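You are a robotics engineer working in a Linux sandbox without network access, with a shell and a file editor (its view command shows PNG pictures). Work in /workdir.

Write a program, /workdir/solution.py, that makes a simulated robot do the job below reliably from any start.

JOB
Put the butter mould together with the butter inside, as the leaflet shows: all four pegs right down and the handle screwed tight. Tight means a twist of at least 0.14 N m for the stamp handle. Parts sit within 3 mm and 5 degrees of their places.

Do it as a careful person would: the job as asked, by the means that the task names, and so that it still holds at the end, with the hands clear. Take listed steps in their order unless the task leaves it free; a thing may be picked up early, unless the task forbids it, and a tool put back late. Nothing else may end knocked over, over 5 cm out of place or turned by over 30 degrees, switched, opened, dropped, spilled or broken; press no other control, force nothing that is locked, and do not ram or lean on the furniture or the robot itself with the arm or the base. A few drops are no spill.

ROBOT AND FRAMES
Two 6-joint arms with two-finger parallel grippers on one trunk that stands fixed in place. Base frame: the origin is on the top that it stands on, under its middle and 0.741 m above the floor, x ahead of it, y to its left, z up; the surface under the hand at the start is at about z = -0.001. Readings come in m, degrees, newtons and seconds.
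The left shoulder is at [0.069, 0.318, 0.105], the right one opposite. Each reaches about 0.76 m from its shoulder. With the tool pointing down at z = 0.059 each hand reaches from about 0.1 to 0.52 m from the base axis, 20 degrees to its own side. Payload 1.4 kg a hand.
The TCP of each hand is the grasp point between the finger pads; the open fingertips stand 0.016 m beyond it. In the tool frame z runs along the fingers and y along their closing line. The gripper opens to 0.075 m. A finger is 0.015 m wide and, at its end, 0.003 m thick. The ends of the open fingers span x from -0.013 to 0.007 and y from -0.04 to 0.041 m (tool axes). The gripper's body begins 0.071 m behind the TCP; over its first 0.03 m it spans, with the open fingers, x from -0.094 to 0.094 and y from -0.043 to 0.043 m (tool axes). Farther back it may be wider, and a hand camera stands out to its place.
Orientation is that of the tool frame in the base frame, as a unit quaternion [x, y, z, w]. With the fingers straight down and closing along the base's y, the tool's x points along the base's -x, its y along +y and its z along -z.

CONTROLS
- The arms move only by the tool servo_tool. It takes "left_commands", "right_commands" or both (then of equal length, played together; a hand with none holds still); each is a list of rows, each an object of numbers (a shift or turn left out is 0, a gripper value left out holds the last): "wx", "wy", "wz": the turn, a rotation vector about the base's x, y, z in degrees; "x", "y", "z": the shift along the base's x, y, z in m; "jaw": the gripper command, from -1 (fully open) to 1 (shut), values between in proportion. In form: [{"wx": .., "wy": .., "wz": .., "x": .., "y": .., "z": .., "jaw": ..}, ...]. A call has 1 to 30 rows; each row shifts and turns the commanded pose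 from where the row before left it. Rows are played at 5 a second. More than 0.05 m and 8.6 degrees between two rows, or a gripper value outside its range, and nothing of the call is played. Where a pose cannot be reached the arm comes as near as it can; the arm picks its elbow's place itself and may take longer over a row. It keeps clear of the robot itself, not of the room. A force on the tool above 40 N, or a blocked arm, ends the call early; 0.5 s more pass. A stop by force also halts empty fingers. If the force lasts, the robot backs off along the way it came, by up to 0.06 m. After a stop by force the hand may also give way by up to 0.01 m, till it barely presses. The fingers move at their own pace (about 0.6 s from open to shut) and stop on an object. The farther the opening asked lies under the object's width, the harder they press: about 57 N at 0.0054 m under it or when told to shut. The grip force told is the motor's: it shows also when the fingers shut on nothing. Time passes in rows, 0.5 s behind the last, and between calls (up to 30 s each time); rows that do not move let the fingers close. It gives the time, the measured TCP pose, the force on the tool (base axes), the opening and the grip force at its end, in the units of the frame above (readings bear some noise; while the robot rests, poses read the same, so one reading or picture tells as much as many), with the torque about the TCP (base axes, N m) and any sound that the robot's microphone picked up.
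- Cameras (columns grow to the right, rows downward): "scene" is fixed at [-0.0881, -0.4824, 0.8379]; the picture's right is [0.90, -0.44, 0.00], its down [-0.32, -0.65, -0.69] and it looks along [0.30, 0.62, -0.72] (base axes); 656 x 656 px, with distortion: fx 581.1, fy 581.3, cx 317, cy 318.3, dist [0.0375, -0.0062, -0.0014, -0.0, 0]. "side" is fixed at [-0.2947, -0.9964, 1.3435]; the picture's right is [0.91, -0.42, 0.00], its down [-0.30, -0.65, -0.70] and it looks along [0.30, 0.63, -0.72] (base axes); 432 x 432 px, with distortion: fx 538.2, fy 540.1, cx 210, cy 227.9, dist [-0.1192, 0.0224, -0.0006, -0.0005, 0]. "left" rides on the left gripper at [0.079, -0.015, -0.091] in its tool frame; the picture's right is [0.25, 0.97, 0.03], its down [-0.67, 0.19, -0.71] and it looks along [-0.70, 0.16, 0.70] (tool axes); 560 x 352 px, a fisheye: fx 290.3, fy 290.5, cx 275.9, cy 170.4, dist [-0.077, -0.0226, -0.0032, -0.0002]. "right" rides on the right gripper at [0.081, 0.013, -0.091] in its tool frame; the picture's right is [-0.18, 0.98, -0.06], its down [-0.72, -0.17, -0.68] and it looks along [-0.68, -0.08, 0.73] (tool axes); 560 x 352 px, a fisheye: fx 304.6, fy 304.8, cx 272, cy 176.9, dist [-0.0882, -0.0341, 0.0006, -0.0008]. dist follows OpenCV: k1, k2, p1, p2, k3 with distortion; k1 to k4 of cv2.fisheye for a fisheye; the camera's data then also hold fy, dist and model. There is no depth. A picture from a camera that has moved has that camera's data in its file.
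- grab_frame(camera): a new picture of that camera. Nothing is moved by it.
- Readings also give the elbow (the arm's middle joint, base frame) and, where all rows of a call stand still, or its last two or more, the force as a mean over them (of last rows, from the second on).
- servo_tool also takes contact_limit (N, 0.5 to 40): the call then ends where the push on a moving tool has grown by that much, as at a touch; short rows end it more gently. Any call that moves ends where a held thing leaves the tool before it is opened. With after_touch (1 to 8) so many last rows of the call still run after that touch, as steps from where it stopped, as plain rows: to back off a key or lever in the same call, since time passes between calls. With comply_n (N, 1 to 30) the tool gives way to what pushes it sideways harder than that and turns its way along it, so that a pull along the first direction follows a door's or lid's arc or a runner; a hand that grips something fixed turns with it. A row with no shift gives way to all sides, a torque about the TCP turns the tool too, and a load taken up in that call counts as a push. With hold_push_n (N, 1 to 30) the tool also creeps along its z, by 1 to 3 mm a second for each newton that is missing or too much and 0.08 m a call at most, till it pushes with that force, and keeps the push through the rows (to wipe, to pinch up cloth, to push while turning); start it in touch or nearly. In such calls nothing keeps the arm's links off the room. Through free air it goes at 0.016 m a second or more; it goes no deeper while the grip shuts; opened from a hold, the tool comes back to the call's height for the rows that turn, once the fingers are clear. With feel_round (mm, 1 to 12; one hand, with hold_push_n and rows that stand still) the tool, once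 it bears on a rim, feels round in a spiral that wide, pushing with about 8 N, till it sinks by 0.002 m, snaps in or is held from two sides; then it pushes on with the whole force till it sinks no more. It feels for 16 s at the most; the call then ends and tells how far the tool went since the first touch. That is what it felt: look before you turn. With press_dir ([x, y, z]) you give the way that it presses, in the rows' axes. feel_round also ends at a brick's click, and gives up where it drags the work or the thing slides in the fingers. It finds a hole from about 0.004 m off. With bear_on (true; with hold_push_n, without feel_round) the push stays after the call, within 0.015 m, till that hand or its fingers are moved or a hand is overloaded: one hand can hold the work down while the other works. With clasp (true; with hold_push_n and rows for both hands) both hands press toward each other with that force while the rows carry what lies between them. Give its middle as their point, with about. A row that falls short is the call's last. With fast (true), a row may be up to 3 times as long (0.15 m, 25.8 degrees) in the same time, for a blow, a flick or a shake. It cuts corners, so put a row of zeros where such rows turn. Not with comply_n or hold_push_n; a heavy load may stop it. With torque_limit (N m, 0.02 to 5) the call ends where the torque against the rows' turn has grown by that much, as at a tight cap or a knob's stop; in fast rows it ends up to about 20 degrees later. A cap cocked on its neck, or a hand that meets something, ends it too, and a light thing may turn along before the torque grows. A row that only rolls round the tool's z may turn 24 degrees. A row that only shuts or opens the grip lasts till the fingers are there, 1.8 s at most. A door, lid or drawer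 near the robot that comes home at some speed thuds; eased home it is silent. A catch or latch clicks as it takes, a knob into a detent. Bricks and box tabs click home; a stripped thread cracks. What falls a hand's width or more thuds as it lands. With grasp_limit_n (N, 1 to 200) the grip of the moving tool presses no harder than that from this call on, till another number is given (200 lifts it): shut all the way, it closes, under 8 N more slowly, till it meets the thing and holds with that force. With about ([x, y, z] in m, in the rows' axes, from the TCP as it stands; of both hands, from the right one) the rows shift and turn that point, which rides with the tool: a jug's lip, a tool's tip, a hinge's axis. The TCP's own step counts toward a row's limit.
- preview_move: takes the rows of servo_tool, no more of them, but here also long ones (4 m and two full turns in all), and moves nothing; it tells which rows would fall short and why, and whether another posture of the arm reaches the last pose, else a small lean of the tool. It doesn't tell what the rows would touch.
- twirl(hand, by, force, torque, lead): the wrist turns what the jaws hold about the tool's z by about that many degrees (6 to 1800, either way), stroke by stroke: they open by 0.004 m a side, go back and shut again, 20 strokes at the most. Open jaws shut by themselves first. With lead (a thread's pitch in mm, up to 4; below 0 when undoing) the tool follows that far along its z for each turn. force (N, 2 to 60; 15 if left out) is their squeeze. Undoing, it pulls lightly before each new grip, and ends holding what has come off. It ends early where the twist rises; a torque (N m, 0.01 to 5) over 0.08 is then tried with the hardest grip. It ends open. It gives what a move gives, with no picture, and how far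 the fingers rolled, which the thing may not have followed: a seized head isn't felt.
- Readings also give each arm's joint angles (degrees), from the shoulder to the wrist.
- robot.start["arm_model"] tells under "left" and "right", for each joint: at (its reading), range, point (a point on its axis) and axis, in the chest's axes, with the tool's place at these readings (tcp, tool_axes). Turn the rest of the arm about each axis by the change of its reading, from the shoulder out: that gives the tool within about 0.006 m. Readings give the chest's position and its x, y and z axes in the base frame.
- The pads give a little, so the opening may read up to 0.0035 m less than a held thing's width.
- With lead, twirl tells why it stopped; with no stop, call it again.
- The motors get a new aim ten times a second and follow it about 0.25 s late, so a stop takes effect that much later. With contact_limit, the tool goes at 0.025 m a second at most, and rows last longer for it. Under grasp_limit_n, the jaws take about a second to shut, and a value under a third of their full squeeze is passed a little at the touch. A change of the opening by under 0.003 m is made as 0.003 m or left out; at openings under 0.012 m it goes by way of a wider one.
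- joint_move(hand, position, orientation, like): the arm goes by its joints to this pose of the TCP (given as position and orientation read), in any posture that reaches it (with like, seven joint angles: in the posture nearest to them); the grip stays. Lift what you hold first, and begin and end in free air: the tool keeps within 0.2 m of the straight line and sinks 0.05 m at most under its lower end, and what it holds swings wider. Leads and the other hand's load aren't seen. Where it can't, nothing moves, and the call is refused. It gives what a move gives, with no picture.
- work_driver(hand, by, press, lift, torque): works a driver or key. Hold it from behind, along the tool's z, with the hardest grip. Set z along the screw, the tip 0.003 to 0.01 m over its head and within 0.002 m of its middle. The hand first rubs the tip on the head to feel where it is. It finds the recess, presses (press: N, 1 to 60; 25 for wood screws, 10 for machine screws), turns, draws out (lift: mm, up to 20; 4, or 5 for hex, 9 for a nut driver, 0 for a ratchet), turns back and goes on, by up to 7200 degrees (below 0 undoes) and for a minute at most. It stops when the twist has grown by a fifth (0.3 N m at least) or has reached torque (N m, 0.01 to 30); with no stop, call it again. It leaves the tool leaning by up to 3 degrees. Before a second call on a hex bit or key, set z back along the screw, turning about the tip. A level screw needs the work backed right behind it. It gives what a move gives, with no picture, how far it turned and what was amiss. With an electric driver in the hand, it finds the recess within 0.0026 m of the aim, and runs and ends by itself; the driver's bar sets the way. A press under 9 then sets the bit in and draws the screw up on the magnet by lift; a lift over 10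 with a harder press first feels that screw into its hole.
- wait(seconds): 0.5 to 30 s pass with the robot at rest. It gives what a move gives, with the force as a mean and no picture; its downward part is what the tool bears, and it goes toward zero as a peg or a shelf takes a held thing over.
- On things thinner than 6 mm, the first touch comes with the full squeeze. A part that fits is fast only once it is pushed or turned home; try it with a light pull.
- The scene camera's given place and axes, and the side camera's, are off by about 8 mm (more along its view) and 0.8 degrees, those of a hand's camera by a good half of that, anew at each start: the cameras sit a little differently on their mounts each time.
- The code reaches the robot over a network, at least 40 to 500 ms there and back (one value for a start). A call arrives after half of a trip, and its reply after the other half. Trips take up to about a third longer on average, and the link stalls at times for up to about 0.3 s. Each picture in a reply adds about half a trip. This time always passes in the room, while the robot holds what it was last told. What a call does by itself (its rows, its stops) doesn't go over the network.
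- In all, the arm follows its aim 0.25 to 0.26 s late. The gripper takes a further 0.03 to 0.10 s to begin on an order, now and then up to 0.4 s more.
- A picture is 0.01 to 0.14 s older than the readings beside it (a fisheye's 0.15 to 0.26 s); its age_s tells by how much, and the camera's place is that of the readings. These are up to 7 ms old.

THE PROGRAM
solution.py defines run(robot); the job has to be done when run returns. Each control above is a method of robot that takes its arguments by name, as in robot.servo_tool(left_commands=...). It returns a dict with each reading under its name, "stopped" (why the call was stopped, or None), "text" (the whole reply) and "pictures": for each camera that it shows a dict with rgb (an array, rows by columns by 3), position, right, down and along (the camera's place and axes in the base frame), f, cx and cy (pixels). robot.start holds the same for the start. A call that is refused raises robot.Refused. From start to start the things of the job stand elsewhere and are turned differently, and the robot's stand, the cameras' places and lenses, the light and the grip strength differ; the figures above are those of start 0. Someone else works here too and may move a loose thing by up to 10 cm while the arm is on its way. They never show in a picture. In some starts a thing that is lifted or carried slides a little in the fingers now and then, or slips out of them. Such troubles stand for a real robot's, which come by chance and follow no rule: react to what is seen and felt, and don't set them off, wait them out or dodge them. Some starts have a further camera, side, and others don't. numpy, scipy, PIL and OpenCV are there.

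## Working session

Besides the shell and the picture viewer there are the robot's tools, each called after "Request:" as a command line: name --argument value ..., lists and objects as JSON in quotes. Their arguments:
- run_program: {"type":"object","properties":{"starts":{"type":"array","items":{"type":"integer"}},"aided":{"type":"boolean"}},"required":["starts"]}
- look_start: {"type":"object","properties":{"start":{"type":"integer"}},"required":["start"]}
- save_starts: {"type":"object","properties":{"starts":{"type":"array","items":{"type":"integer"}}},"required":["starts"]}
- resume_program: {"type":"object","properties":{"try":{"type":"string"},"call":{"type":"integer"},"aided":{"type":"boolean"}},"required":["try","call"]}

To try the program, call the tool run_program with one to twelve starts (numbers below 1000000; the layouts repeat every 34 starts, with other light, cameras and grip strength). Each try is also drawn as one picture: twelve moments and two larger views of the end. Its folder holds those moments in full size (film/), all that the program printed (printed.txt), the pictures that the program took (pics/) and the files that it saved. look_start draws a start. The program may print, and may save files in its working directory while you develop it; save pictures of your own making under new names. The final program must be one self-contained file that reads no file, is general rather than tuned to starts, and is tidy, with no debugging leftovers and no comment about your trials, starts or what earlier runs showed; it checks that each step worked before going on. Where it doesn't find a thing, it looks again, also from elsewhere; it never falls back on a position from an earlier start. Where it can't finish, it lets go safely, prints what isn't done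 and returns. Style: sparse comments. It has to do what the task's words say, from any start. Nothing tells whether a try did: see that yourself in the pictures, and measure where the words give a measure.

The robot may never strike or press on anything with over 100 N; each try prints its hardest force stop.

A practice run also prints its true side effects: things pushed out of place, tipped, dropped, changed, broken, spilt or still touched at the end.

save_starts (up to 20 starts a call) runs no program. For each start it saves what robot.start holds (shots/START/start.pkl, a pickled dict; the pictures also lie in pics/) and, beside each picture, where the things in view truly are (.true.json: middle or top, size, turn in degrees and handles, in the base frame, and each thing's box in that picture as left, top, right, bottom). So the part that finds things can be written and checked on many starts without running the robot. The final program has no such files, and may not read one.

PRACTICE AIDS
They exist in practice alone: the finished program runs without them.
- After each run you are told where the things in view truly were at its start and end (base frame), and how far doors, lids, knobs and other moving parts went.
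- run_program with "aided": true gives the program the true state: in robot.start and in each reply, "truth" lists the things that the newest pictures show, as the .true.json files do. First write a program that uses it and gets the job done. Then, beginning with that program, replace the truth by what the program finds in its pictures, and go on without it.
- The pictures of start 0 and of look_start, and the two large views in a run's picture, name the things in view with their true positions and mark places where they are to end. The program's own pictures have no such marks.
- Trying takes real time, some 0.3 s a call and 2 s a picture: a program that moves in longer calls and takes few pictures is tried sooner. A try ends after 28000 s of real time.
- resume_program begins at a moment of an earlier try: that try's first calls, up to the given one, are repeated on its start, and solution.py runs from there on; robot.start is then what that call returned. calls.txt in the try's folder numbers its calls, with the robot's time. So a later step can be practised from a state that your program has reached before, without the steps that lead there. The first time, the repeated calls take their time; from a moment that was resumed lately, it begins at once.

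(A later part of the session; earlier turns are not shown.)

Request:
run_program --starts '[0,1,3,4,5,7,8,10,11,13,14,15]' --aided true

```text
start 0: the program ran to its end; ended at 840 s after 434 calls; force stops 0; side effects: bm stamp is still touched; picture: runs/015_start0/film.png
truly, at the start (base frame, m): mould board middle [0.268, 0.194, 0.014], turned -89.0 degrees; long side middle [0.319, 0.52, 0.041], turned 111.0 degrees; long side middle [0.367, 0.538, 0.041], turned 111.0 degrees; end piece middle [0.221, 0.483, 0.041], turned 111.0 degrees; end piece middle [0.27, 0.501, 0.041], turned 111.0 degrees; peg middle [0.206, 0.018, 0.039], turned -68.0 degrees; peg middle [0.205, -0.028, 0.039], turned 38.0 degrees; peg middle [0.204, -0.074, 0.039], turned -95.0 degrees; peg middle [0.203, -0.12, 0.039], turned 65.0 degrees; butter block middle [0.036, -0.106, 0.021], turned -159.0 degrees; butter stamp middle [0.42, 0.095, 0.015], turned -37.0 degrees; stamp handle middle [0.417, 0.309, 0.015], turned -112.0 degrees; slotted holder middle [0.294, 0.511, 0.01], turned -69.0 degrees; butter tile middle [0.363, -0.056, 0.003], turned -106.0 degrees; peg holder middle [0.205, -0.051, 0.017], turned -91.0 degrees; leaflet middle [0.652, 0.075, 0.132], turned -93.0 degrees
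truly, at the end (base frame, m): mould board middle [0.268, 0.194, 0.014], turned -89.0 degrees; long side middle [0.305, 0.196, 0.051], turned -88.0 degrees; long side middle [0.232, 0.197, 0.051], turned -89.0 degrees; end piece middle [0.266, 0.258, 0.051], turned 0.0 degrees; end piece middle [0.27, 0.134, 0.051], turned 1.0 degrees; peg middle [0.233, 0.12, 0.067], turned 16.0 degrees; peg middle [0.307, 0.121, 0.067], turned 102.0 degrees; peg middle [0.23, 0.273, 0.067], turned -122.0 degrees; peg middle [0.302, 0.272, 0.067], turned 39.0 degrees; butter block middle [0.27, 0.194, 0.051], turned -89.0 degrees; butter stamp middle [0.405, 0.104, 0.136], turned -42.0 degrees; stamp handle middle [0.417, 0.309, 0.015], turned -112.0 degrees; butter tile middle [0.363, -0.056, 0.003], turned -106.0 degrees; leaflet middle [0.652, 0.075, 0.132], turned -93.0 degrees; peg holder middle [0.205, -0.051, 0.017], turned -91.0 degrees; apple cider bottle middle [0.262, -0.81, 0.074], turned -93.0 degrees
CRASH ver, arm.cargo())[:, 2].min(), 20)) @ hover))
    ~~~~~~~~~~~^^^^^^^^^^^^^^^^^^^^^^^^^^^^^^^^^^^^^^^^^^^^^^^^^^^^^^^^^^^^^^^^^^^^^^^^^^^^^^^^^^^^^^^^^^^^^
  File "solution.py", line 896, in travel
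    raise Trouble("the arm was stopped on its way")
<run_path>.Trouble: the arm was stopped on its way

start 1: the program ran to its end; ended at 375 s after 122 calls; force stops 1, the hardest at 42 N; side effects: none; picture: runs/015_start1/film.png
truly, at the start (base frame, m): mould board middle [0.43, 0.249, 0.007], turned -120.0 degrees; long side middle [0.7, 0.329, 0.034], turned 24.0 degrees; long side middle [0.721, 0.281, 0.034], turned 24.0 degrees; end piece middle [0.658, 0.424, 0.034], turned 24.0 degrees; end piece middle [0.679, 0.376, 0.034], turned 24.0 degrees; peg middle [0.163, 0.163, 0.032], turned 30.0 degrees; peg middle [0.121, 0.144, 0.032], turned 13.0 degrees; peg middle [0.078, 0.126, 0.032], turned 4.0 degrees; peg middle [0.036, 0.107, 0.032], turned 163.0 degrees; butter block middle [0.207, -0.069, 0.02], turned -35.0 degrees; butter stamp middle [0.412, -0.064, 0.008], turned 174.0 degrees; stamp handle middle [0.561, 0.132, 0.008], turned -132.0 degrees; slotted holder middle [0.689, 0.352, 0.003], turned -156.0 degrees; butter tile middle [0.277, -0.017, -0.004], turned 47.0 degrees; leaflet middle [0.67, -0.093, 0.125], turned -140.0 degrees; peg holder middle [0.099, 0.135, 0.01], turned -156.0 degrees
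truly, at the end (base frame, m): mould board middle [0.43, 0.249, 0.007], turned -120.0 degrees; long side middle [0.462, 0.23, 0.044], turned 60.0 degrees; long side middle [0.721, 0.281, 0.034], turned 24.0 degrees; end piece middle [0.658, 0.424, 0.034], turned 24.0 degrees; end piece middle [0.679, 0.376, 0.034], turned 24.0 degrees; peg middle [0.163, 0.163, 0.032], turned 30.0 degrees; peg middle [0.121, 0.144, 0.032], turned 13.0 degrees; peg middle [0.078, 0.126, 0.032], turned 4.0 degrees; peg middle [0.036, 0.107, 0.032], turned 163.0 degrees; butter block middle [0.207, -0.069, 0.02], turned -35.0 degrees; butter stamp middle [0.412, -0.064, 0.008], turned 174.0 degrees; stamp handle middle [0.561, 0.132, 0.008], turned -132.0 degrees; slotted holder middle [0.689, 0.352, 0.003], turned -156.0 degrees; leaflet middle [0.67, -0.093, 0.125], turned -140.0 degrees; stoneware jar middle [0.949, 0.251, 0.053], turned -80.0 degrees; lid middle [0.949, 0.251, 0.119], turned -80.0 degrees
CRASH ^^^^^^^^^^^^^
  File "solution.py", line 1409, in pick
    self.travel(arm, arm.reach(tool(above + 20)))
    ~~~~~~~~~~~^^^^^^^^^^^^^^^^^^^^^^^^^^^^^^^^^^
  File "solution.py", line 896, in travel
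    raise Trouble("the arm was stopped on its way")
<run_path>.Trouble: the arm was stopped on its way

start 3: the program ran to its end; ended at 768 s after 368 calls; force stops 0; side effects: bm butter is still touched; picture: runs/015_start3/film.png
truly, at the start (base frame, m): mould board middle [0.235, 0.113, 0.011], turned -9.0 degrees; long side middle [0.252, 0.448, 0.038], turned 101.0 degrees; long side middle [0.303, 0.458, 0.038], turned 101.0 degrees; end piece middle [0.149, 0.428, 0.038], turned 101.0 degrees; end piece middle [0.201, 0.438, 0.038], turned 101.0 degrees; peg middle [0.207, -0.13, 0.036], turned 180.0 degrees; peg middle [0.203, -0.176, 0.036], turned -95.0 degrees; peg middle [0.2, -0.222, 0.036], turned -34.0 degrees; peg middle [0.197, -0.268, 0.036], turned -98.0 degrees; butter block middle [0.464, -0.011, 0.026], turned -109.0 degrees; butter stamp middle [0.485, 0.355, 0.012], turned 62.0 degrees; stamp handle middle [0.431, 0.199, 0.012], turned -86.0 degrees; peg holder middle [0.202, -0.199, 0.014], turned -94.0 degrees; slotted holder middle [0.226, 0.443, 0.007], turned -79.0 degrees; butter tile middle [0.448, -0.071, 0.0], turned -102.0 degrees; leaflet middle [0.651, 0.049, 0.129], turned -93.0 degrees
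truly, at the end (base frame, m): mould board middle [0.235, 0.113, 0.011], turned -9.0 degrees; long side middle [0.229, 0.077, 0.048], turned -9.0 degrees; long side middle [0.238, 0.149, 0.048], turned -9.0 degrees; end piece middle [0.296, 0.104, 0.048], turned -98.0 degrees; end piece middle [0.172, 0.123, 0.048], turned -97.0 degrees; peg middle [0.313, 0.138, 0.065], turned -122.0 degrees; peg middle [0.163, 0.161, 0.064], turned -30.0 degrees; peg middle [0.154, 0.088, 0.064], turned -98.0 degrees; peg middle [0.304, 0.065, 0.064], turned 76.0 degrees; butter block middle [0.4, 0.009, 0.137], turned -128.0 degrees; butter stamp middle [0.485, 0.355, 0.012], turned 62.0 degrees; stamp handle middle [0.431, 0.199, 0.012], turned -86.0 degrees; butter tile middle [0.448, -0.071, 0.0], turned -102.0 degrees; leaflet middle [0.651, 0.049, 0.129], turned -93.0 degrees; peg holder middle [0.203, -0.199, 0.014], turned -94.0 degrees
CRASH ver, arm.cargo())[:, 2].min(), 20)) @ hover))
    ~~~~~~~~~~~^^^^^^^^^^^^^^^^^^^^^^^^^^^^^^^^^^^^^^^^^^^^^^^^^^^^^^^^^^^^^^^^^^^^^^^^^^^^^^^^^^^^^^^^^^^^^
  File "solution.py", line 896, in travel
    raise Trouble("the arm was stopped on its way")
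<run_path>.Trouble: the arm was stopped on its way

start 4: the program ran to its end; ended at 1062 s after 456 calls; force stops 0; side effects: none; picture: runs/015_start4/film.png
truly, at the start (base frame, m): mould board middle [0.318, 0.205, 0.011], turned -104.0 degrees; long side middle [0.35, 0.529, 0.038], turned 92.0 degrees; long side middle [0.402, 0.531, 0.038], turned 92.0 degrees; end piece middle [0.246, 0.526, 0.038], turned 92.0 degrees; end piece middle [0.298, 0.528, 0.038], turned 92.0 degrees; peg middle [0.138, -0.027, 0.036], turned -3.0 degrees; peg middle [0.151, -0.071, 0.036], turned -104.0 degrees; peg middle [0.163, -0.115, 0.036], turned -45.0 degrees; peg middle [0.176, -0.159, 0.036], turned 68.0 degrees; butter block middle [0.473, -0.003, 0.022], turned -97.0 degrees; butter stamp middle [0.464, 0.174, 0.012], turned 82.0 degrees; stamp handle middle [0.559, 0.189, 0.012], turned -103.0 degrees; slotted holder middle [0.324, 0.529, 0.007], turned -88.0 degrees; butter tile middle [0.428, -0.119, 0.0], turned -82.0 degrees; peg holder middle [0.157, -0.093, 0.014], turned -74.0 degrees
truly, at the end (base frame, m): mould board middle [0.318, 0.205, 0.011], turned -104.0 degrees; long side middle [0.353, 0.196, 0.048], turned -103.0 degrees; long side middle [0.281, 0.213, 0.048], turned -104.0 degrees; end piece middle [0.302, 0.145, 0.048], turned -13.0 degrees; end piece middle [0.331, 0.266, 0.048], turned -12.0 degrees; peg middle [0.335, 0.123, 0.064], turned 122.0 degrees; peg middle [0.263, 0.139, 0.064], turned 106.0 degrees; peg middle [0.37, 0.271, 0.064], turned -80.0 degrees; peg middle [0.299, 0.287, 0.064], turned -85.0 degrees; butter block middle [0.32, 0.208, 0.048], turned 77.0 degrees; butter stamp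 middle [0.464, 0.174, 0.012], turned 82.0 degrees; stamp handle middle [0.559, 0.189, 0.012], turned -103.0 degrees; butter tile middle [0.428, -0.119, 0.0], turned -82.0 degrees; slotted holder middle [0.324, 0.529, 0.007], turned -88.0 degrees; leaflet middle [0.735, 0.146, 0.129], turned -92.0 degrees; peg holder middle [0.157, -0.093, 0.014], turned -74.0 degrees
CRASH ^^^^^^^^^^^^^
  File "solution.py", line 1409, in pick
    self.travel(arm, arm.reach(tool(above + 20)))
    ~~~~~~~~~~~^^^^^^^^^^^^^^^^^^^^^^^^^^^^^^^^^^
  File "solution.py", line 896, in travel
    raise Trouble("the arm was stopped on its way")
<run_path>.Trouble: the arm was stopped on its way

start 5: the program ran to its end; ended at 1517 s after 623 calls; force stops 0; side effects: none; picture: runs/015_start5/film.png
truly, at the start (base frame, m): mould board middle [0.22, -0.23, 0.01], turned 86.0 degrees; long side middle [0.358, 0.042, 0.037], turned 102.0 degrees; long side middle [0.433, 0.065, 0.037], turned 101.0 degrees; end piece middle [0.279, 0.035, 0.037], turned 101.0 degrees; end piece middle [0.33, 0.045, 0.037], turned 101.0 degrees; peg middle [0.188, -0.466, 0.035], turned -159.0 degrees; peg middle [0.156, -0.499, 0.035], turned -51.0 degrees; peg middle [0.125, -0.533, 0.035], turned -47.0 degrees; peg middle [0.093, -0.566, 0.035], turned -11.0 degrees; butter block middle [0.442, -0.499, 0.021], turned -59.0 degrees; butter stamp middle [0.437, -0.307, 0.011], turned 171.0 degrees; stamp handle middle [0.468, -0.154, 0.011], turned -140.0 degrees; leaflet middle [0.652, -0.296, 0.128], turned -96.0 degrees; butter tile middle [0.355, -0.52, -0.001], turned -95.0 degrees; slotted holder middle [0.356, 0.05, 0.006], turned -79.0 degrees; peg holder middle [0.14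, -0.516, 0.013], turned -134.0 degrees
truly, at the end (base frame, m):

start 7: the program ran to its end; ended at 1401 s after 619 calls; force stops 0; side effects: none; picture: runs/015_start7/film.png
truly, at the start (base frame, m): mould board middle [0.252, 0.21, 0.006], turned 76.0 degrees; long side middle [0.326, 0.517, 0.033], turned 121.0 degrees; long side middle [0.371, 0.544, 0.033], turned 121.0 degrees; end piece middle [0.238, 0.462, 0.033], turned 121.0 degrees; end piece middle [0.282, 0.49, 0.033], turned 121.0 degrees; peg middle [0.272, -0.075, 0.031], turned 101.0 degrees; peg middle [0.267, -0.12, 0.031], turned 6.0 degrees; peg middle [0.263, -0.166, 0.031], turned 170.0 degrees; peg middle [0.258, -0.212, 0.031], turned -146.0 degrees; butter block middle [0.418, -0.08, 0.019], turned 63.0 degrees; butter stamp middle [0.472, 0.281, 0.007], turned -174.0 degrees; stamp handle middle [0.453, 0.347, 0.006], turned -78.0 degrees; slotted holder middle [0.304, 0.503, 0.002], turned -59.0 degrees; peg holder middle [0.265, -0.143, 0.009], turned -96.0 degrees; butter tile middle [0.429, 0.009, -0.005], turned -84.0 degrees
truly, at the end (base frame, m): mould board middle [0.253, 0.21, 0.006], turned 76.0 degrees; long side middle [0.288, 0.203, 0.043], turned 76.0 degrees; long side middle [0.218, 0.221, 0.043], turned 76.0 degrees; end piece middle [0.238, 0.151, 0.043], turned 166.0 degrees; end piece middle [0.268, 0.271, 0.043], turned -14.0 degrees; peg middle [0.269, 0.129, 0.059], turned -28.0 degrees; peg middle [0.199, 0.147, 0.059], turned 117.0 degrees; peg middle [0.306, 0.277, 0.059], turned 131.0 degrees; peg middle [0.236, 0.294, 0.059], turned -59.0 degrees; butter block middle [0.256, 0.211, 0.043], turned -104.0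 degrees; butter stamp middle [0.252, 0.211, 0.081], turned 77.0 degrees; stamp handle middle [0.252, 0.211, 0.106], turned -147.0 degrees; slotted holder middle [0.304, 0.503, 0.002], turned -59.0 degrees; apple cider bottle middle [0.333, -0.817, 0.066], turned -90.0 degrees

start 8: the program ran to its end; ended at 1882 s after 939 calls; force stops 0; side effects: none; picture: runs/015_start8/film.png
truly, at the start (base frame, m): mould board middle [0.313, 0.152, 0.013], turned -87.0 degrees; long side middle [0.286, 0.441, 0.04], turned 113.0 degrees; long side middle [0.333, 0.461, 0.04], turned 113.0 degrees; end piece middle [0.19, 0.401, 0.04], turned 113.0 degrees; end piece middle [0.238, 0.421, 0.04], turned 113.0 degrees; peg middle [0.162, -0.055, 0.038], turned -119.0 degrees; peg middle [0.168, -0.1, 0.038], turned 134.0 degrees; peg middle [0.175, -0.146, 0.038], turned -100.0 degrees; peg middle [0.181, -0.191, 0.038], turned -83.0 degrees; butter block middle [0.45, -0.232, 0.025], turned 127.0 degrees; butter stamp middle [0.516, 0.078, 0.014], turned -110.0 degrees; stamp handle middle [0.507, 0.326, 0.014], turned 56.0 degrees; slotted holder middle [0.262, 0.431, 0.009], turned -67.0 degrees; butter tile middle [0.407, -0.147, 0.002], turned -121.0 degrees; peg holder middle [0.172, -0.123, 0.016], turned -82.0 degrees; leaflet middle [0.707, -0.03, 0.131], turned -84.0 degrees
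truly, at the end (base frame, m): mould board middle [0.314, 0.151, 0.013], turned -87.0 degrees; long side middle [0.278, 0.146, 0.05], turned 92.0 degrees; long side middle [0.35, 0.149, 0.05], turned 92.0 degrees; end piece middle [0.312, 0.212, 0.05], turned -178.0 degrees; end piece middle [0.317, 0.085, 0.05], turned -178.0 degrees; peg middle [0.281, 0.07, 0.066], turned -42.0 degrees; peg middle [0.347, 0.225, 0.066], turned 47.0 degrees; peg middle [0.353, 0.073, 0.066], turned 47.0 degrees; peg middle [0.274, 0.222, 0.066], turned -72.0 degrees; butter block middle [0.315, 0.146, 0.05], turned -85.0 degrees; butter stamp middle [0.313, 0.15, 0.088], turned -87.0 degrees; stamp handle middle [0.313, 0.15, 0.114], turned 135.0 degrees; slotted holder middle [0.262, 0.431, 0.009], turned -67.0 degrees

start 10: the program ran to its end; ended at 1542 s after 761 calls; force stops 0; side effects: none; picture: runs/015_start10/film.png
truly, at the start (base frame, m): mould board middle [0.242, -0.095, 0.005], turned -45.0 degrees; long side middle [0.201, 0.193, 0.032], turned 133.0 degrees; long side middle [0.239, 0.228, 0.032], turned 133.0 degrees; end piece middle [0.125, 0.122, 0.032], turned 133.0 degrees; end piece middle [0.163, 0.157, 0.032], turned 133.0 degrees; peg middle [0.324, -0.342, 0.03], turned -103.0 degrees; peg middle [0.365, -0.363, 0.03], turned -51.0 degrees; peg middle [0.406, -0.383, 0.03], turned 136.0 degrees; peg middle [0.447, -0.404, 0.03], turned -170.0 degrees; butter block middle [0.525, -0.164, 0.02], turned 38.0 degrees; butter stamp middle [0.454, 0.019, 0.006], turned 91.0 degrees; stamp handle middle [0.405, 0.105, 0.006], turned -22.0 degrees; peg holder middle [0.385, -0.373, 0.008], turned -27.0 degrees; leaflet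 middle [0.584, 0.166, 0.123], turned -53.0 degrees; butter tile middle [0.543, -0.219, -0.006], turned -43.0 degrees; slotted holder middle [0.182, 0.175, 0.001], turned -47.0 degrees
truly, at the end (base frame, m): mould board middle [0.223, -0.161, 0.005], turned -45.0 degrees; long side middle [0.198, -0.187, 0.042], turned -45.0 degrees; long side middle [0.251, -0.137, 0.042], turned 135.0 degrees; end piece middle [0.268, -0.206, 0.042], turned 44.0 degrees; end piece middle [0.18, -0.118, 0.042], turned 45.0 degrees; peg middle [0.252, -0.241, 0.058], turned -1.0 degrees; peg middle [0.197, -0.083, 0.058], turned 31.0 degrees; peg middle [0.145, -0.134, 0.058], turned 28.0 degrees; peg middle [0.305, -0.19, 0.058], turned 59.0 degrees; butter block middle [0.222, -0.159, 0.042], turned -46.0 degrees; butter stamp middle [0.223, -0.162, 0.08], turned -44.0 degrees; stamp handle middle [0.223, -0.162, 0.106], turned 146.0 degrees; lid middle [0.404, 0.472, 0.116], turned -48.0 degrees; stoneware jar middle [0.404, 0.472, 0.051], turned -48.0 degrees; peg holder middle [0.385, -0.373, 0.008], turned -27.0 degrees

start 11: the program ran to its end; ended at 1682 s after 653 calls; force stops 0; side effects: none; picture: runs/015_start11/film.png
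truly, at the start (base frame, m): mould board middle [0.319, 0.12, 0.012], turned 178.0 degrees; long side middle [0.407, 0.454, 0.039], turned 77.0 degrees; long side middle [0.458, 0.442, 0.039], turned 77.0 degrees; end piece middle [0.306, 0.478, 0.039], turned 77.0 degrees; end piece middle [0.356, 0.466, 0.039], turned 77.0 degrees; peg middle [0.215, -0.051, 0.037], turned -21.0 degrees; peg middle [0.192, -0.09, 0.037], turned 68.0 degrees; peg middle [0.168, -0.129, 0.037], turned 127.0 degrees; peg middle [0.144, -0.169, 0.037], turned -122.0 degrees; butter block middle [0.372, -0.202, 0.019], turned -152.0 degrees; butter stamp middle [0.534, 0.377, 0.013], turned 78.0 degrees; stamp handle middle [0.356, 0.319, 0.013], turned 87.0 degrees; slotted holder middle [0.382, 0.46, 0.008], turned -103.0 degrees; butter tile middle [0.409, -0.065, 0.001], turned -148.0 degrees; peg holder middle [0.18, -0.11, 0.015], turned -121.0 degrees
truly, at the end (base frame, m): mould board middle [0.319, 0.12, 0.012], turned 178.0 degrees; long side middle [0.319, 0.084, 0.049], turned -2.0 degrees; long side middle [0.321, 0.156, 0.049], turned -2.0 degrees; end piece middle [0.381, 0.118, 0.049], turned -92.0 degrees; end piece middle [0.257, 0.123, 0.049], turned -92.0 degrees; peg middle [0.243, 0.086, 0.065], turned 73.0 degrees; peg middle [0.395, 0.08, 0.065], turned 73.0 degrees; peg middle [0.245, 0.159, 0.065], turned -52.0 degrees; peg middle [0.397, 0.153, 0.065], turned -48.0 degrees; butter block middle [0.319, 0.118, 0.049], turned 178.0 degrees; butter stamp middle [0.318, 0.121, 0.087], turned 178.0 degrees; stamp handle middle [0.318, 0.121, 0.112], turned 134.0 degrees; slotted holder middle [0.383, 0.46, 0.008], turned -104.0 degrees; apple cider bottle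 middle [0.354, -0.821, 0.072], turned -90.0 degrees

start 13: the program ran to its end; ended at 1317 s after 811 calls; force stops 0; side effects: none; picture: runs/015_start13/film.png
truly, at the start (base frame, m): mould board middle [0.285, 0.331, 0.007], turned 128.0 degrees; long side middle [0.585, 0.464, 0.034], turned 15.0 degrees; long side middle [0.599, 0.414, 0.034], turned 15.0 degrees; end piece middle [0.557, 0.565, 0.034], turned 16.0 degrees; end piece middle [0.571, 0.514, 0.034], turned 15.0 degrees; peg middle [0.256, 0.112, 0.032], turned 39.0 degrees; peg middle [0.223, 0.08, 0.032], turned 155.0 degrees; peg middle [0.19, 0.048, 0.032], turned 134.0 degrees; peg middle [0.157, 0.016, 0.032], turned -123.0 degrees; butter block middle [0.323, -0.092, 0.022], turned 121.0 degrees; butter stamp middle [0.412, 0.097, 0.008], turned -1.0 degrees; stamp handle middle [0.487, 0.199, 0.007], turned -95.0 degrees; butter tile middle [0.303, -0.049, -0.004], turned -122.0 degrees; leaflet middle [0.654, -0.011, 0.124], turned -137.0 degrees; peg holder middle [0.206, 0.064, 0.01], turned -136.0 degrees; slotted holder middle [0.578, 0.489, 0.003], turned -165.0 degrees
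truly, at the end (base frame, m): mould board middle [0.285, 0.331, 0.007], turned 128.0 degrees; long side middle [0.311, 0.356, 0.044], turned -51.0 degrees; long side middle [0.255, 0.309, 0.044], turned -52.0 degrees; end piece middle [0.237, -0.034, 0.003], turned -93.0 degrees; end piece middle [0.322, 0.283, 0.044], turned 38.0 degrees; peg middle [0.171, 0.157, 0.032], turned 55.0 degrees; peg middle [0.161, 0.112, 0.032], turned -173.0 degrees; peg middle [0.15, 0.068, 0.032], turned 166.0 degrees; peg middle [0.139, 0.023, 0.032], turned -90.0 degrees; butter block middle [0.323, -0.092, 0.022], turned 121.0 degrees; butter stamp middle [0.412, 0.097, 0.008], turned -1.0 degrees; stamp handle middle [0.487, 0.199, 0.007], turned -95.0 degrees; butter tile middle [0.303, -0.049, -0.004], turned -122.0 degrees; peg holder middle [0.155, 0.09, 0.01], turned -104.0 degrees; leaflet middle [0.654, -0.011, 0.124], turned -137.0 degrees
CRASH ution.py", line 1582, in insist
    if step(seat):
       ~~~~^^^^^^
  File "solution.py", line 1568, in fill
    self.fetch(seat)
    ~~~~~~~~~~^^^^^^
  File "solution.py", line 1451, in fetch
    raise Trouble(f"no hand can take the {seat.kind}")
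<run_path>.Trouble: no hand can take the end piece

start 14: the program ran to its end; ended at 922 s after 425 calls; force stops 0; side effects: bm handle is still touched; picture: runs/015_start14/film.png
truly, at the start (base frame, m): mould board middle [0.328, -0.213, 0.007], turned -83.0 degrees; long side middle [0.221, 0.097, 0.034], turned 130.0 degrees; long side middle [0.261, 0.13, 0.034], turned 130.0 degrees; end piece middle [0.141, 0.031, 0.034], turned 130.0 degrees; end piece middle [0.181, 0.064, 0.034], turned 130.0 degrees; peg middle [0.173, -0.405, 0.032], turned 78.0 degrees; peg middle [0.171, -0.451, 0.032], turned 124.0 degrees; peg middle [0.169, -0.497, 0.032], turned -84.0 degrees; peg middle [0.167, -0.543, 0.032], turned 44.0 degrees; butter block middle [0.525, -0.51, 0.019], turned 14.0 degrees; butter stamp middle [0.511, -0.354, 0.008], turned -95.0 degrees; stamp handle middle [0.404, 0.038, 0.008], turned -155.0 degrees; lid middle [0.662, 0.274, 0.118], turned -92.0 degrees; butter tile middle [0.445, -0.524, -0.004], turned -87.0 degrees; stoneware jar middle [0.662, 0.274, 0.053], turned -92.0 degrees; slotted holder middle [0.201, 0.081, 0.003], turned -50.0 degrees
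truly, at the end (base frame, m): mould board middle [0.328, -0.213, 0.007], turned -83.0 degrees; long side middle [0.364, -0.21, 0.044], turned -82.0 degrees; long side middle [0.292, -0.219, 0.044], turned 98.0 degrees; end piece middle [0.335, -0.275, 0.044], turned 8.0 degrees; end piece middle [0.319, -0.153, 0.044], turned 8.0 degrees; peg middle [0.282, -0.144, 0.06], turned 86.0 degrees; peg middle [0.374, -0.284, 0.06], turned -166.0 degrees; peg middle [0.302, -0.294, 0.06], turned 18.0 degrees; peg middle [0.354, -0.134, 0.06], turned -37.0 degrees; butter block middle [0.329, -0.214, 0.044], turned 98.0 degrees; butter stamp middle [0.327, -0.214, 0.082], turned -83.0 degrees; stamp handle middle [0.344, -0.18, 0.174], turned 173.0 degrees; peg holder middle [0.17, -0.474, 0.01], turned -93.0 degrees; slotted holder middle [0.201, 0.081, 0.003], turned -50.0 degrees; butter tile middle [0.445, -0.524, -0.004], turned -87.0 degrees; leaflet middle [0.721, -0.321, 0.125], turned -77.0 degrees
CRASH ver, arm.cargo())[:, 2].min(), 20)) @ hover))
    ~~~~~~~~~~~^^^^^^^^^^^^^^^^^^^^^^^^^^^^^^^^^^^^^^^^^^^^^^^^^^^^^^^^^^^^^^^^^^^^^^^^^^^^^^^^^^^^^^^^^^^^^
  File "solution.py", line 896, in travel
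    raise Trouble("the arm was stopped on its way")
<run_path>.Trouble: the arm was stopped on its way

start 15: the program ran to its end; ended at 415 s after 121 calls; force stops 0; side effects: none; picture: runs/015_start15/film.png
truly, at the start (base frame, m): mould board middle [0.397, 0.208, 0.014], turned -105.0 degrees; long side middle [0.622, 0.407, 0.041], turned 27.0 degrees; long side middle [0.645, 0.361, 0.041], turned 27.0 degrees; end piece middle [0.575, 0.5, 0.041], turned 27.0 degrees; end piece middle [0.598, 0.453, 0.041], turned 27.0 degrees; peg middle [0.164, 0.181, 0.039], turned -26.0 degrees; peg middle [0.135, 0.145, 0.039], turned 50.0 degrees; peg middle [0.107, 0.109, 0.039], turned 20.0 degrees; peg middle [0.078, 0.073, 0.039], turned -130.0 degrees; butter block middle [0.42, -0.067, 0.021], turned -112.0 degrees; butter stamp middle [0.278, -0.093, 0.023], turned 153.0 degrees; stamp handle middle [0.516, 0.103, 0.014], turned 143.0 degrees; butter tile middle [0.273, -0.071, 0.003], turned -109.0 degrees; leaflet middle [0.627, -0.108, 0.131], turned -128.0 degrees; slotted holder middle [0.61, 0.43, 0.01], turned -153.0 degrees; peg holder middle [0.121, 0.127, 0.017], turned -128.0 degrees
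truly, at the end (base frame, m): mould board middle [0.397, 0.208, 0.014], turned -105.0 degrees; long side middle [0.432, 0.198, 0.051], turned -105.0 degrees; long side middle [0.646, 0.361, 0.041], turned 27.0 degrees; end piece middle [0.575, 0.5, 0.041], turned 27.0 degrees; end piece middle [0.599, 0.453, 0.041], turned 27.0 degrees; peg middle [0.164, 0.181, 0.039], turned -26.0 degrees; peg middle [0.135, 0.145, 0.039], turned 50.0 degrees; peg middle [0.107, 0.109, 0.039], turned 20.0 degrees; peg middle [0.078, 0.073, 0.039], turned -130.0 degrees; butter block middle [0.42, -0.067, 0.021], turned -112.0 degrees; butter stamp middle [0.278, -0.093, 0.023], turned 153.0 degrees; stamp handle middle [0.516, 0.103, 0.014], turned 143.0 degrees; slotted holder middle [0.61, 0.43, 0.01], turned -153.0 degrees; leaflet middle [0.627, -0.108, 0.131], turned -128.0 degrees
CRASH ^^^^^^^^^^^^^
  File "solution.py", line 1409, in pick
    self.travel(arm, arm.reach(tool(above + 20)))
    ~~~~~~~~~~~^^^^^^^^^^^^^^^^^^^^^^^^^^^^^^^^^^
  File "solution.py", line 896, in travel
    raise Trouble("the arm was stopped on its way")
<run_path>.Trouble: the arm was stopped on its way
```

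```bash
cd /workdir && ls && wc -l src/*.py && for s in 0 3 14 1 4 15; do echo "== $s"; grep -n "SAYS" runs/015_start$s/dev.txt | tail -4 | cut -c1-420; done
```

```text
build.py
cal.pkl
col.pkl
d0.txt
d1.txt
dev.py
dry.py
dryall.sh
e1.py
e2.py
ed.py
edit1.py
edit2.py
kin0.py
lay.py
mont.py
par.pkl
pics
runs
shots
show.py
solution.py
src
start0
t1.py
t10.py
t11.py
t12.py
t13.py
t14.py
t14b.py
t15.py
t15b.py
t16.py
t17.py
t18.py
t19.py
t2.py
t20.py
t21.py
t22.py
t23.py
t24.py
t25.py
t26.py
t3.py
t4.py
t5.py
t6.py
t7.py
t8.py
t9.py
tr.py
tr2.py
why.py
  206 src/a_geom.py
   55 src/b_shapes.py
   99 src/c_fit.py
   63 src/d_kin.py
  278 src/e_arm.py
  216 src/g_scene.py
  104 src/h_search.py
  222 src/i_survey.py
  138 src/k_plan.py
   47 src/kin.py
  326 src/m_job.py
  157 src/z_dev.py
 1911 total
== 0
225:[378 752s p89 m248] SAYS servo_tool ['stopped in row 3 (left hand): the held thing left the tool; the commanded pose is now the measured one'] stopped in row 3 (left hand): the held thing left the tool; the commanded pose is now the measured one
250:[419 813s p98 m257] SAYS servo_tool ['stopped in row 9 (left hand): the held thing left the tool; the commanded pose is now the measured one'] stopped in row 9 (left hand): the held thing left the tool; the commanded pose is now the measured one
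262:[434 840s p102 m271] SAYS servo_tool ['left hand out of reach, approached as far as the arm can: row 6 (row 6: joint 4 at its end (1 is at the shoulder); short by 0.011 m and 1.0 degrees)'] None
== 3
228:[367 765s p89 m283] SAYS servo_tool ['left hand out of reach, approached as far as the arm can: row 8 (row 8: joint 4 at its end (1 is at the shoulder); short by 0.004 m and 0.0 degrees)'] None
230:[368 768s p89 m283] SAYS servo_tool ['left hand out of reach, approached as far as the arm can: row 9 (row 9: joint 4 at its end (1 is at the shoulder); short by 0.017 m and 5.0 degrees)'] None
== 14
277:[425 922s p111 m292] SAYS servo_tool ['left hand out of reach, approached as far as the arm can: row 26 (row 26: joint 4 at its end (1 is at the shoulder); short by 0.011 m and 3.0 degrees)'] None
== 1
57:[122 375s p38 m175] SAYS servo_tool ['stops so far: 1, the hardest at 42 N', 'stopped in row 21 (left hand): the force on the tool passed its limit at 42 N (the readings are from after the stop); the commanded pose is now the measured one'] stopped in row 21 (left hand): the force on the tool passed its limit at 42 N (the readings are from after the stop); the commanded pose is now the measured one
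== 4
22:[78 237s p26 m66] SAYS servo_tool ["right hand out of reach, approached as far as the arm can: row 15 (row 15: the arm can't take that pose from this posture; short by 0.004 m and 1.0 degrees)"] None
261:[417 998s p114 m315] SAYS servo_tool ['stopped in row 3 (left hand): the held thing left the tool; the commanded pose is now the measured one'] stopped in row 3 (left hand): the held thing left the tool; the commanded pose is now the measured one
281:[456 1062s p121 m322] SAYS servo_tool ['left hand out of reach, approached as far as the arm can: row 16 (row 16: joint 4 at its end (1 is at the shoulder); short by 0.005 m and 4.0 degrees)'] None
== 15
14:[60 186s p18 m58] SAYS servo_tool ['right hand out of reach, approached as far as the arm can: row 1 (row 1: joint 4 at its end (1 is at the shoulder); short by 0.006 m and 1.0 degrees)'] None
57:[121 415s p38 m175] SAYS servo_tool ['left hand out of reach, approached as far as the arm can: row 18 (row 18: joint 4 at its end (1 is at the shoulder); short by 0.006 m and 4.0 degrees)'] None
```

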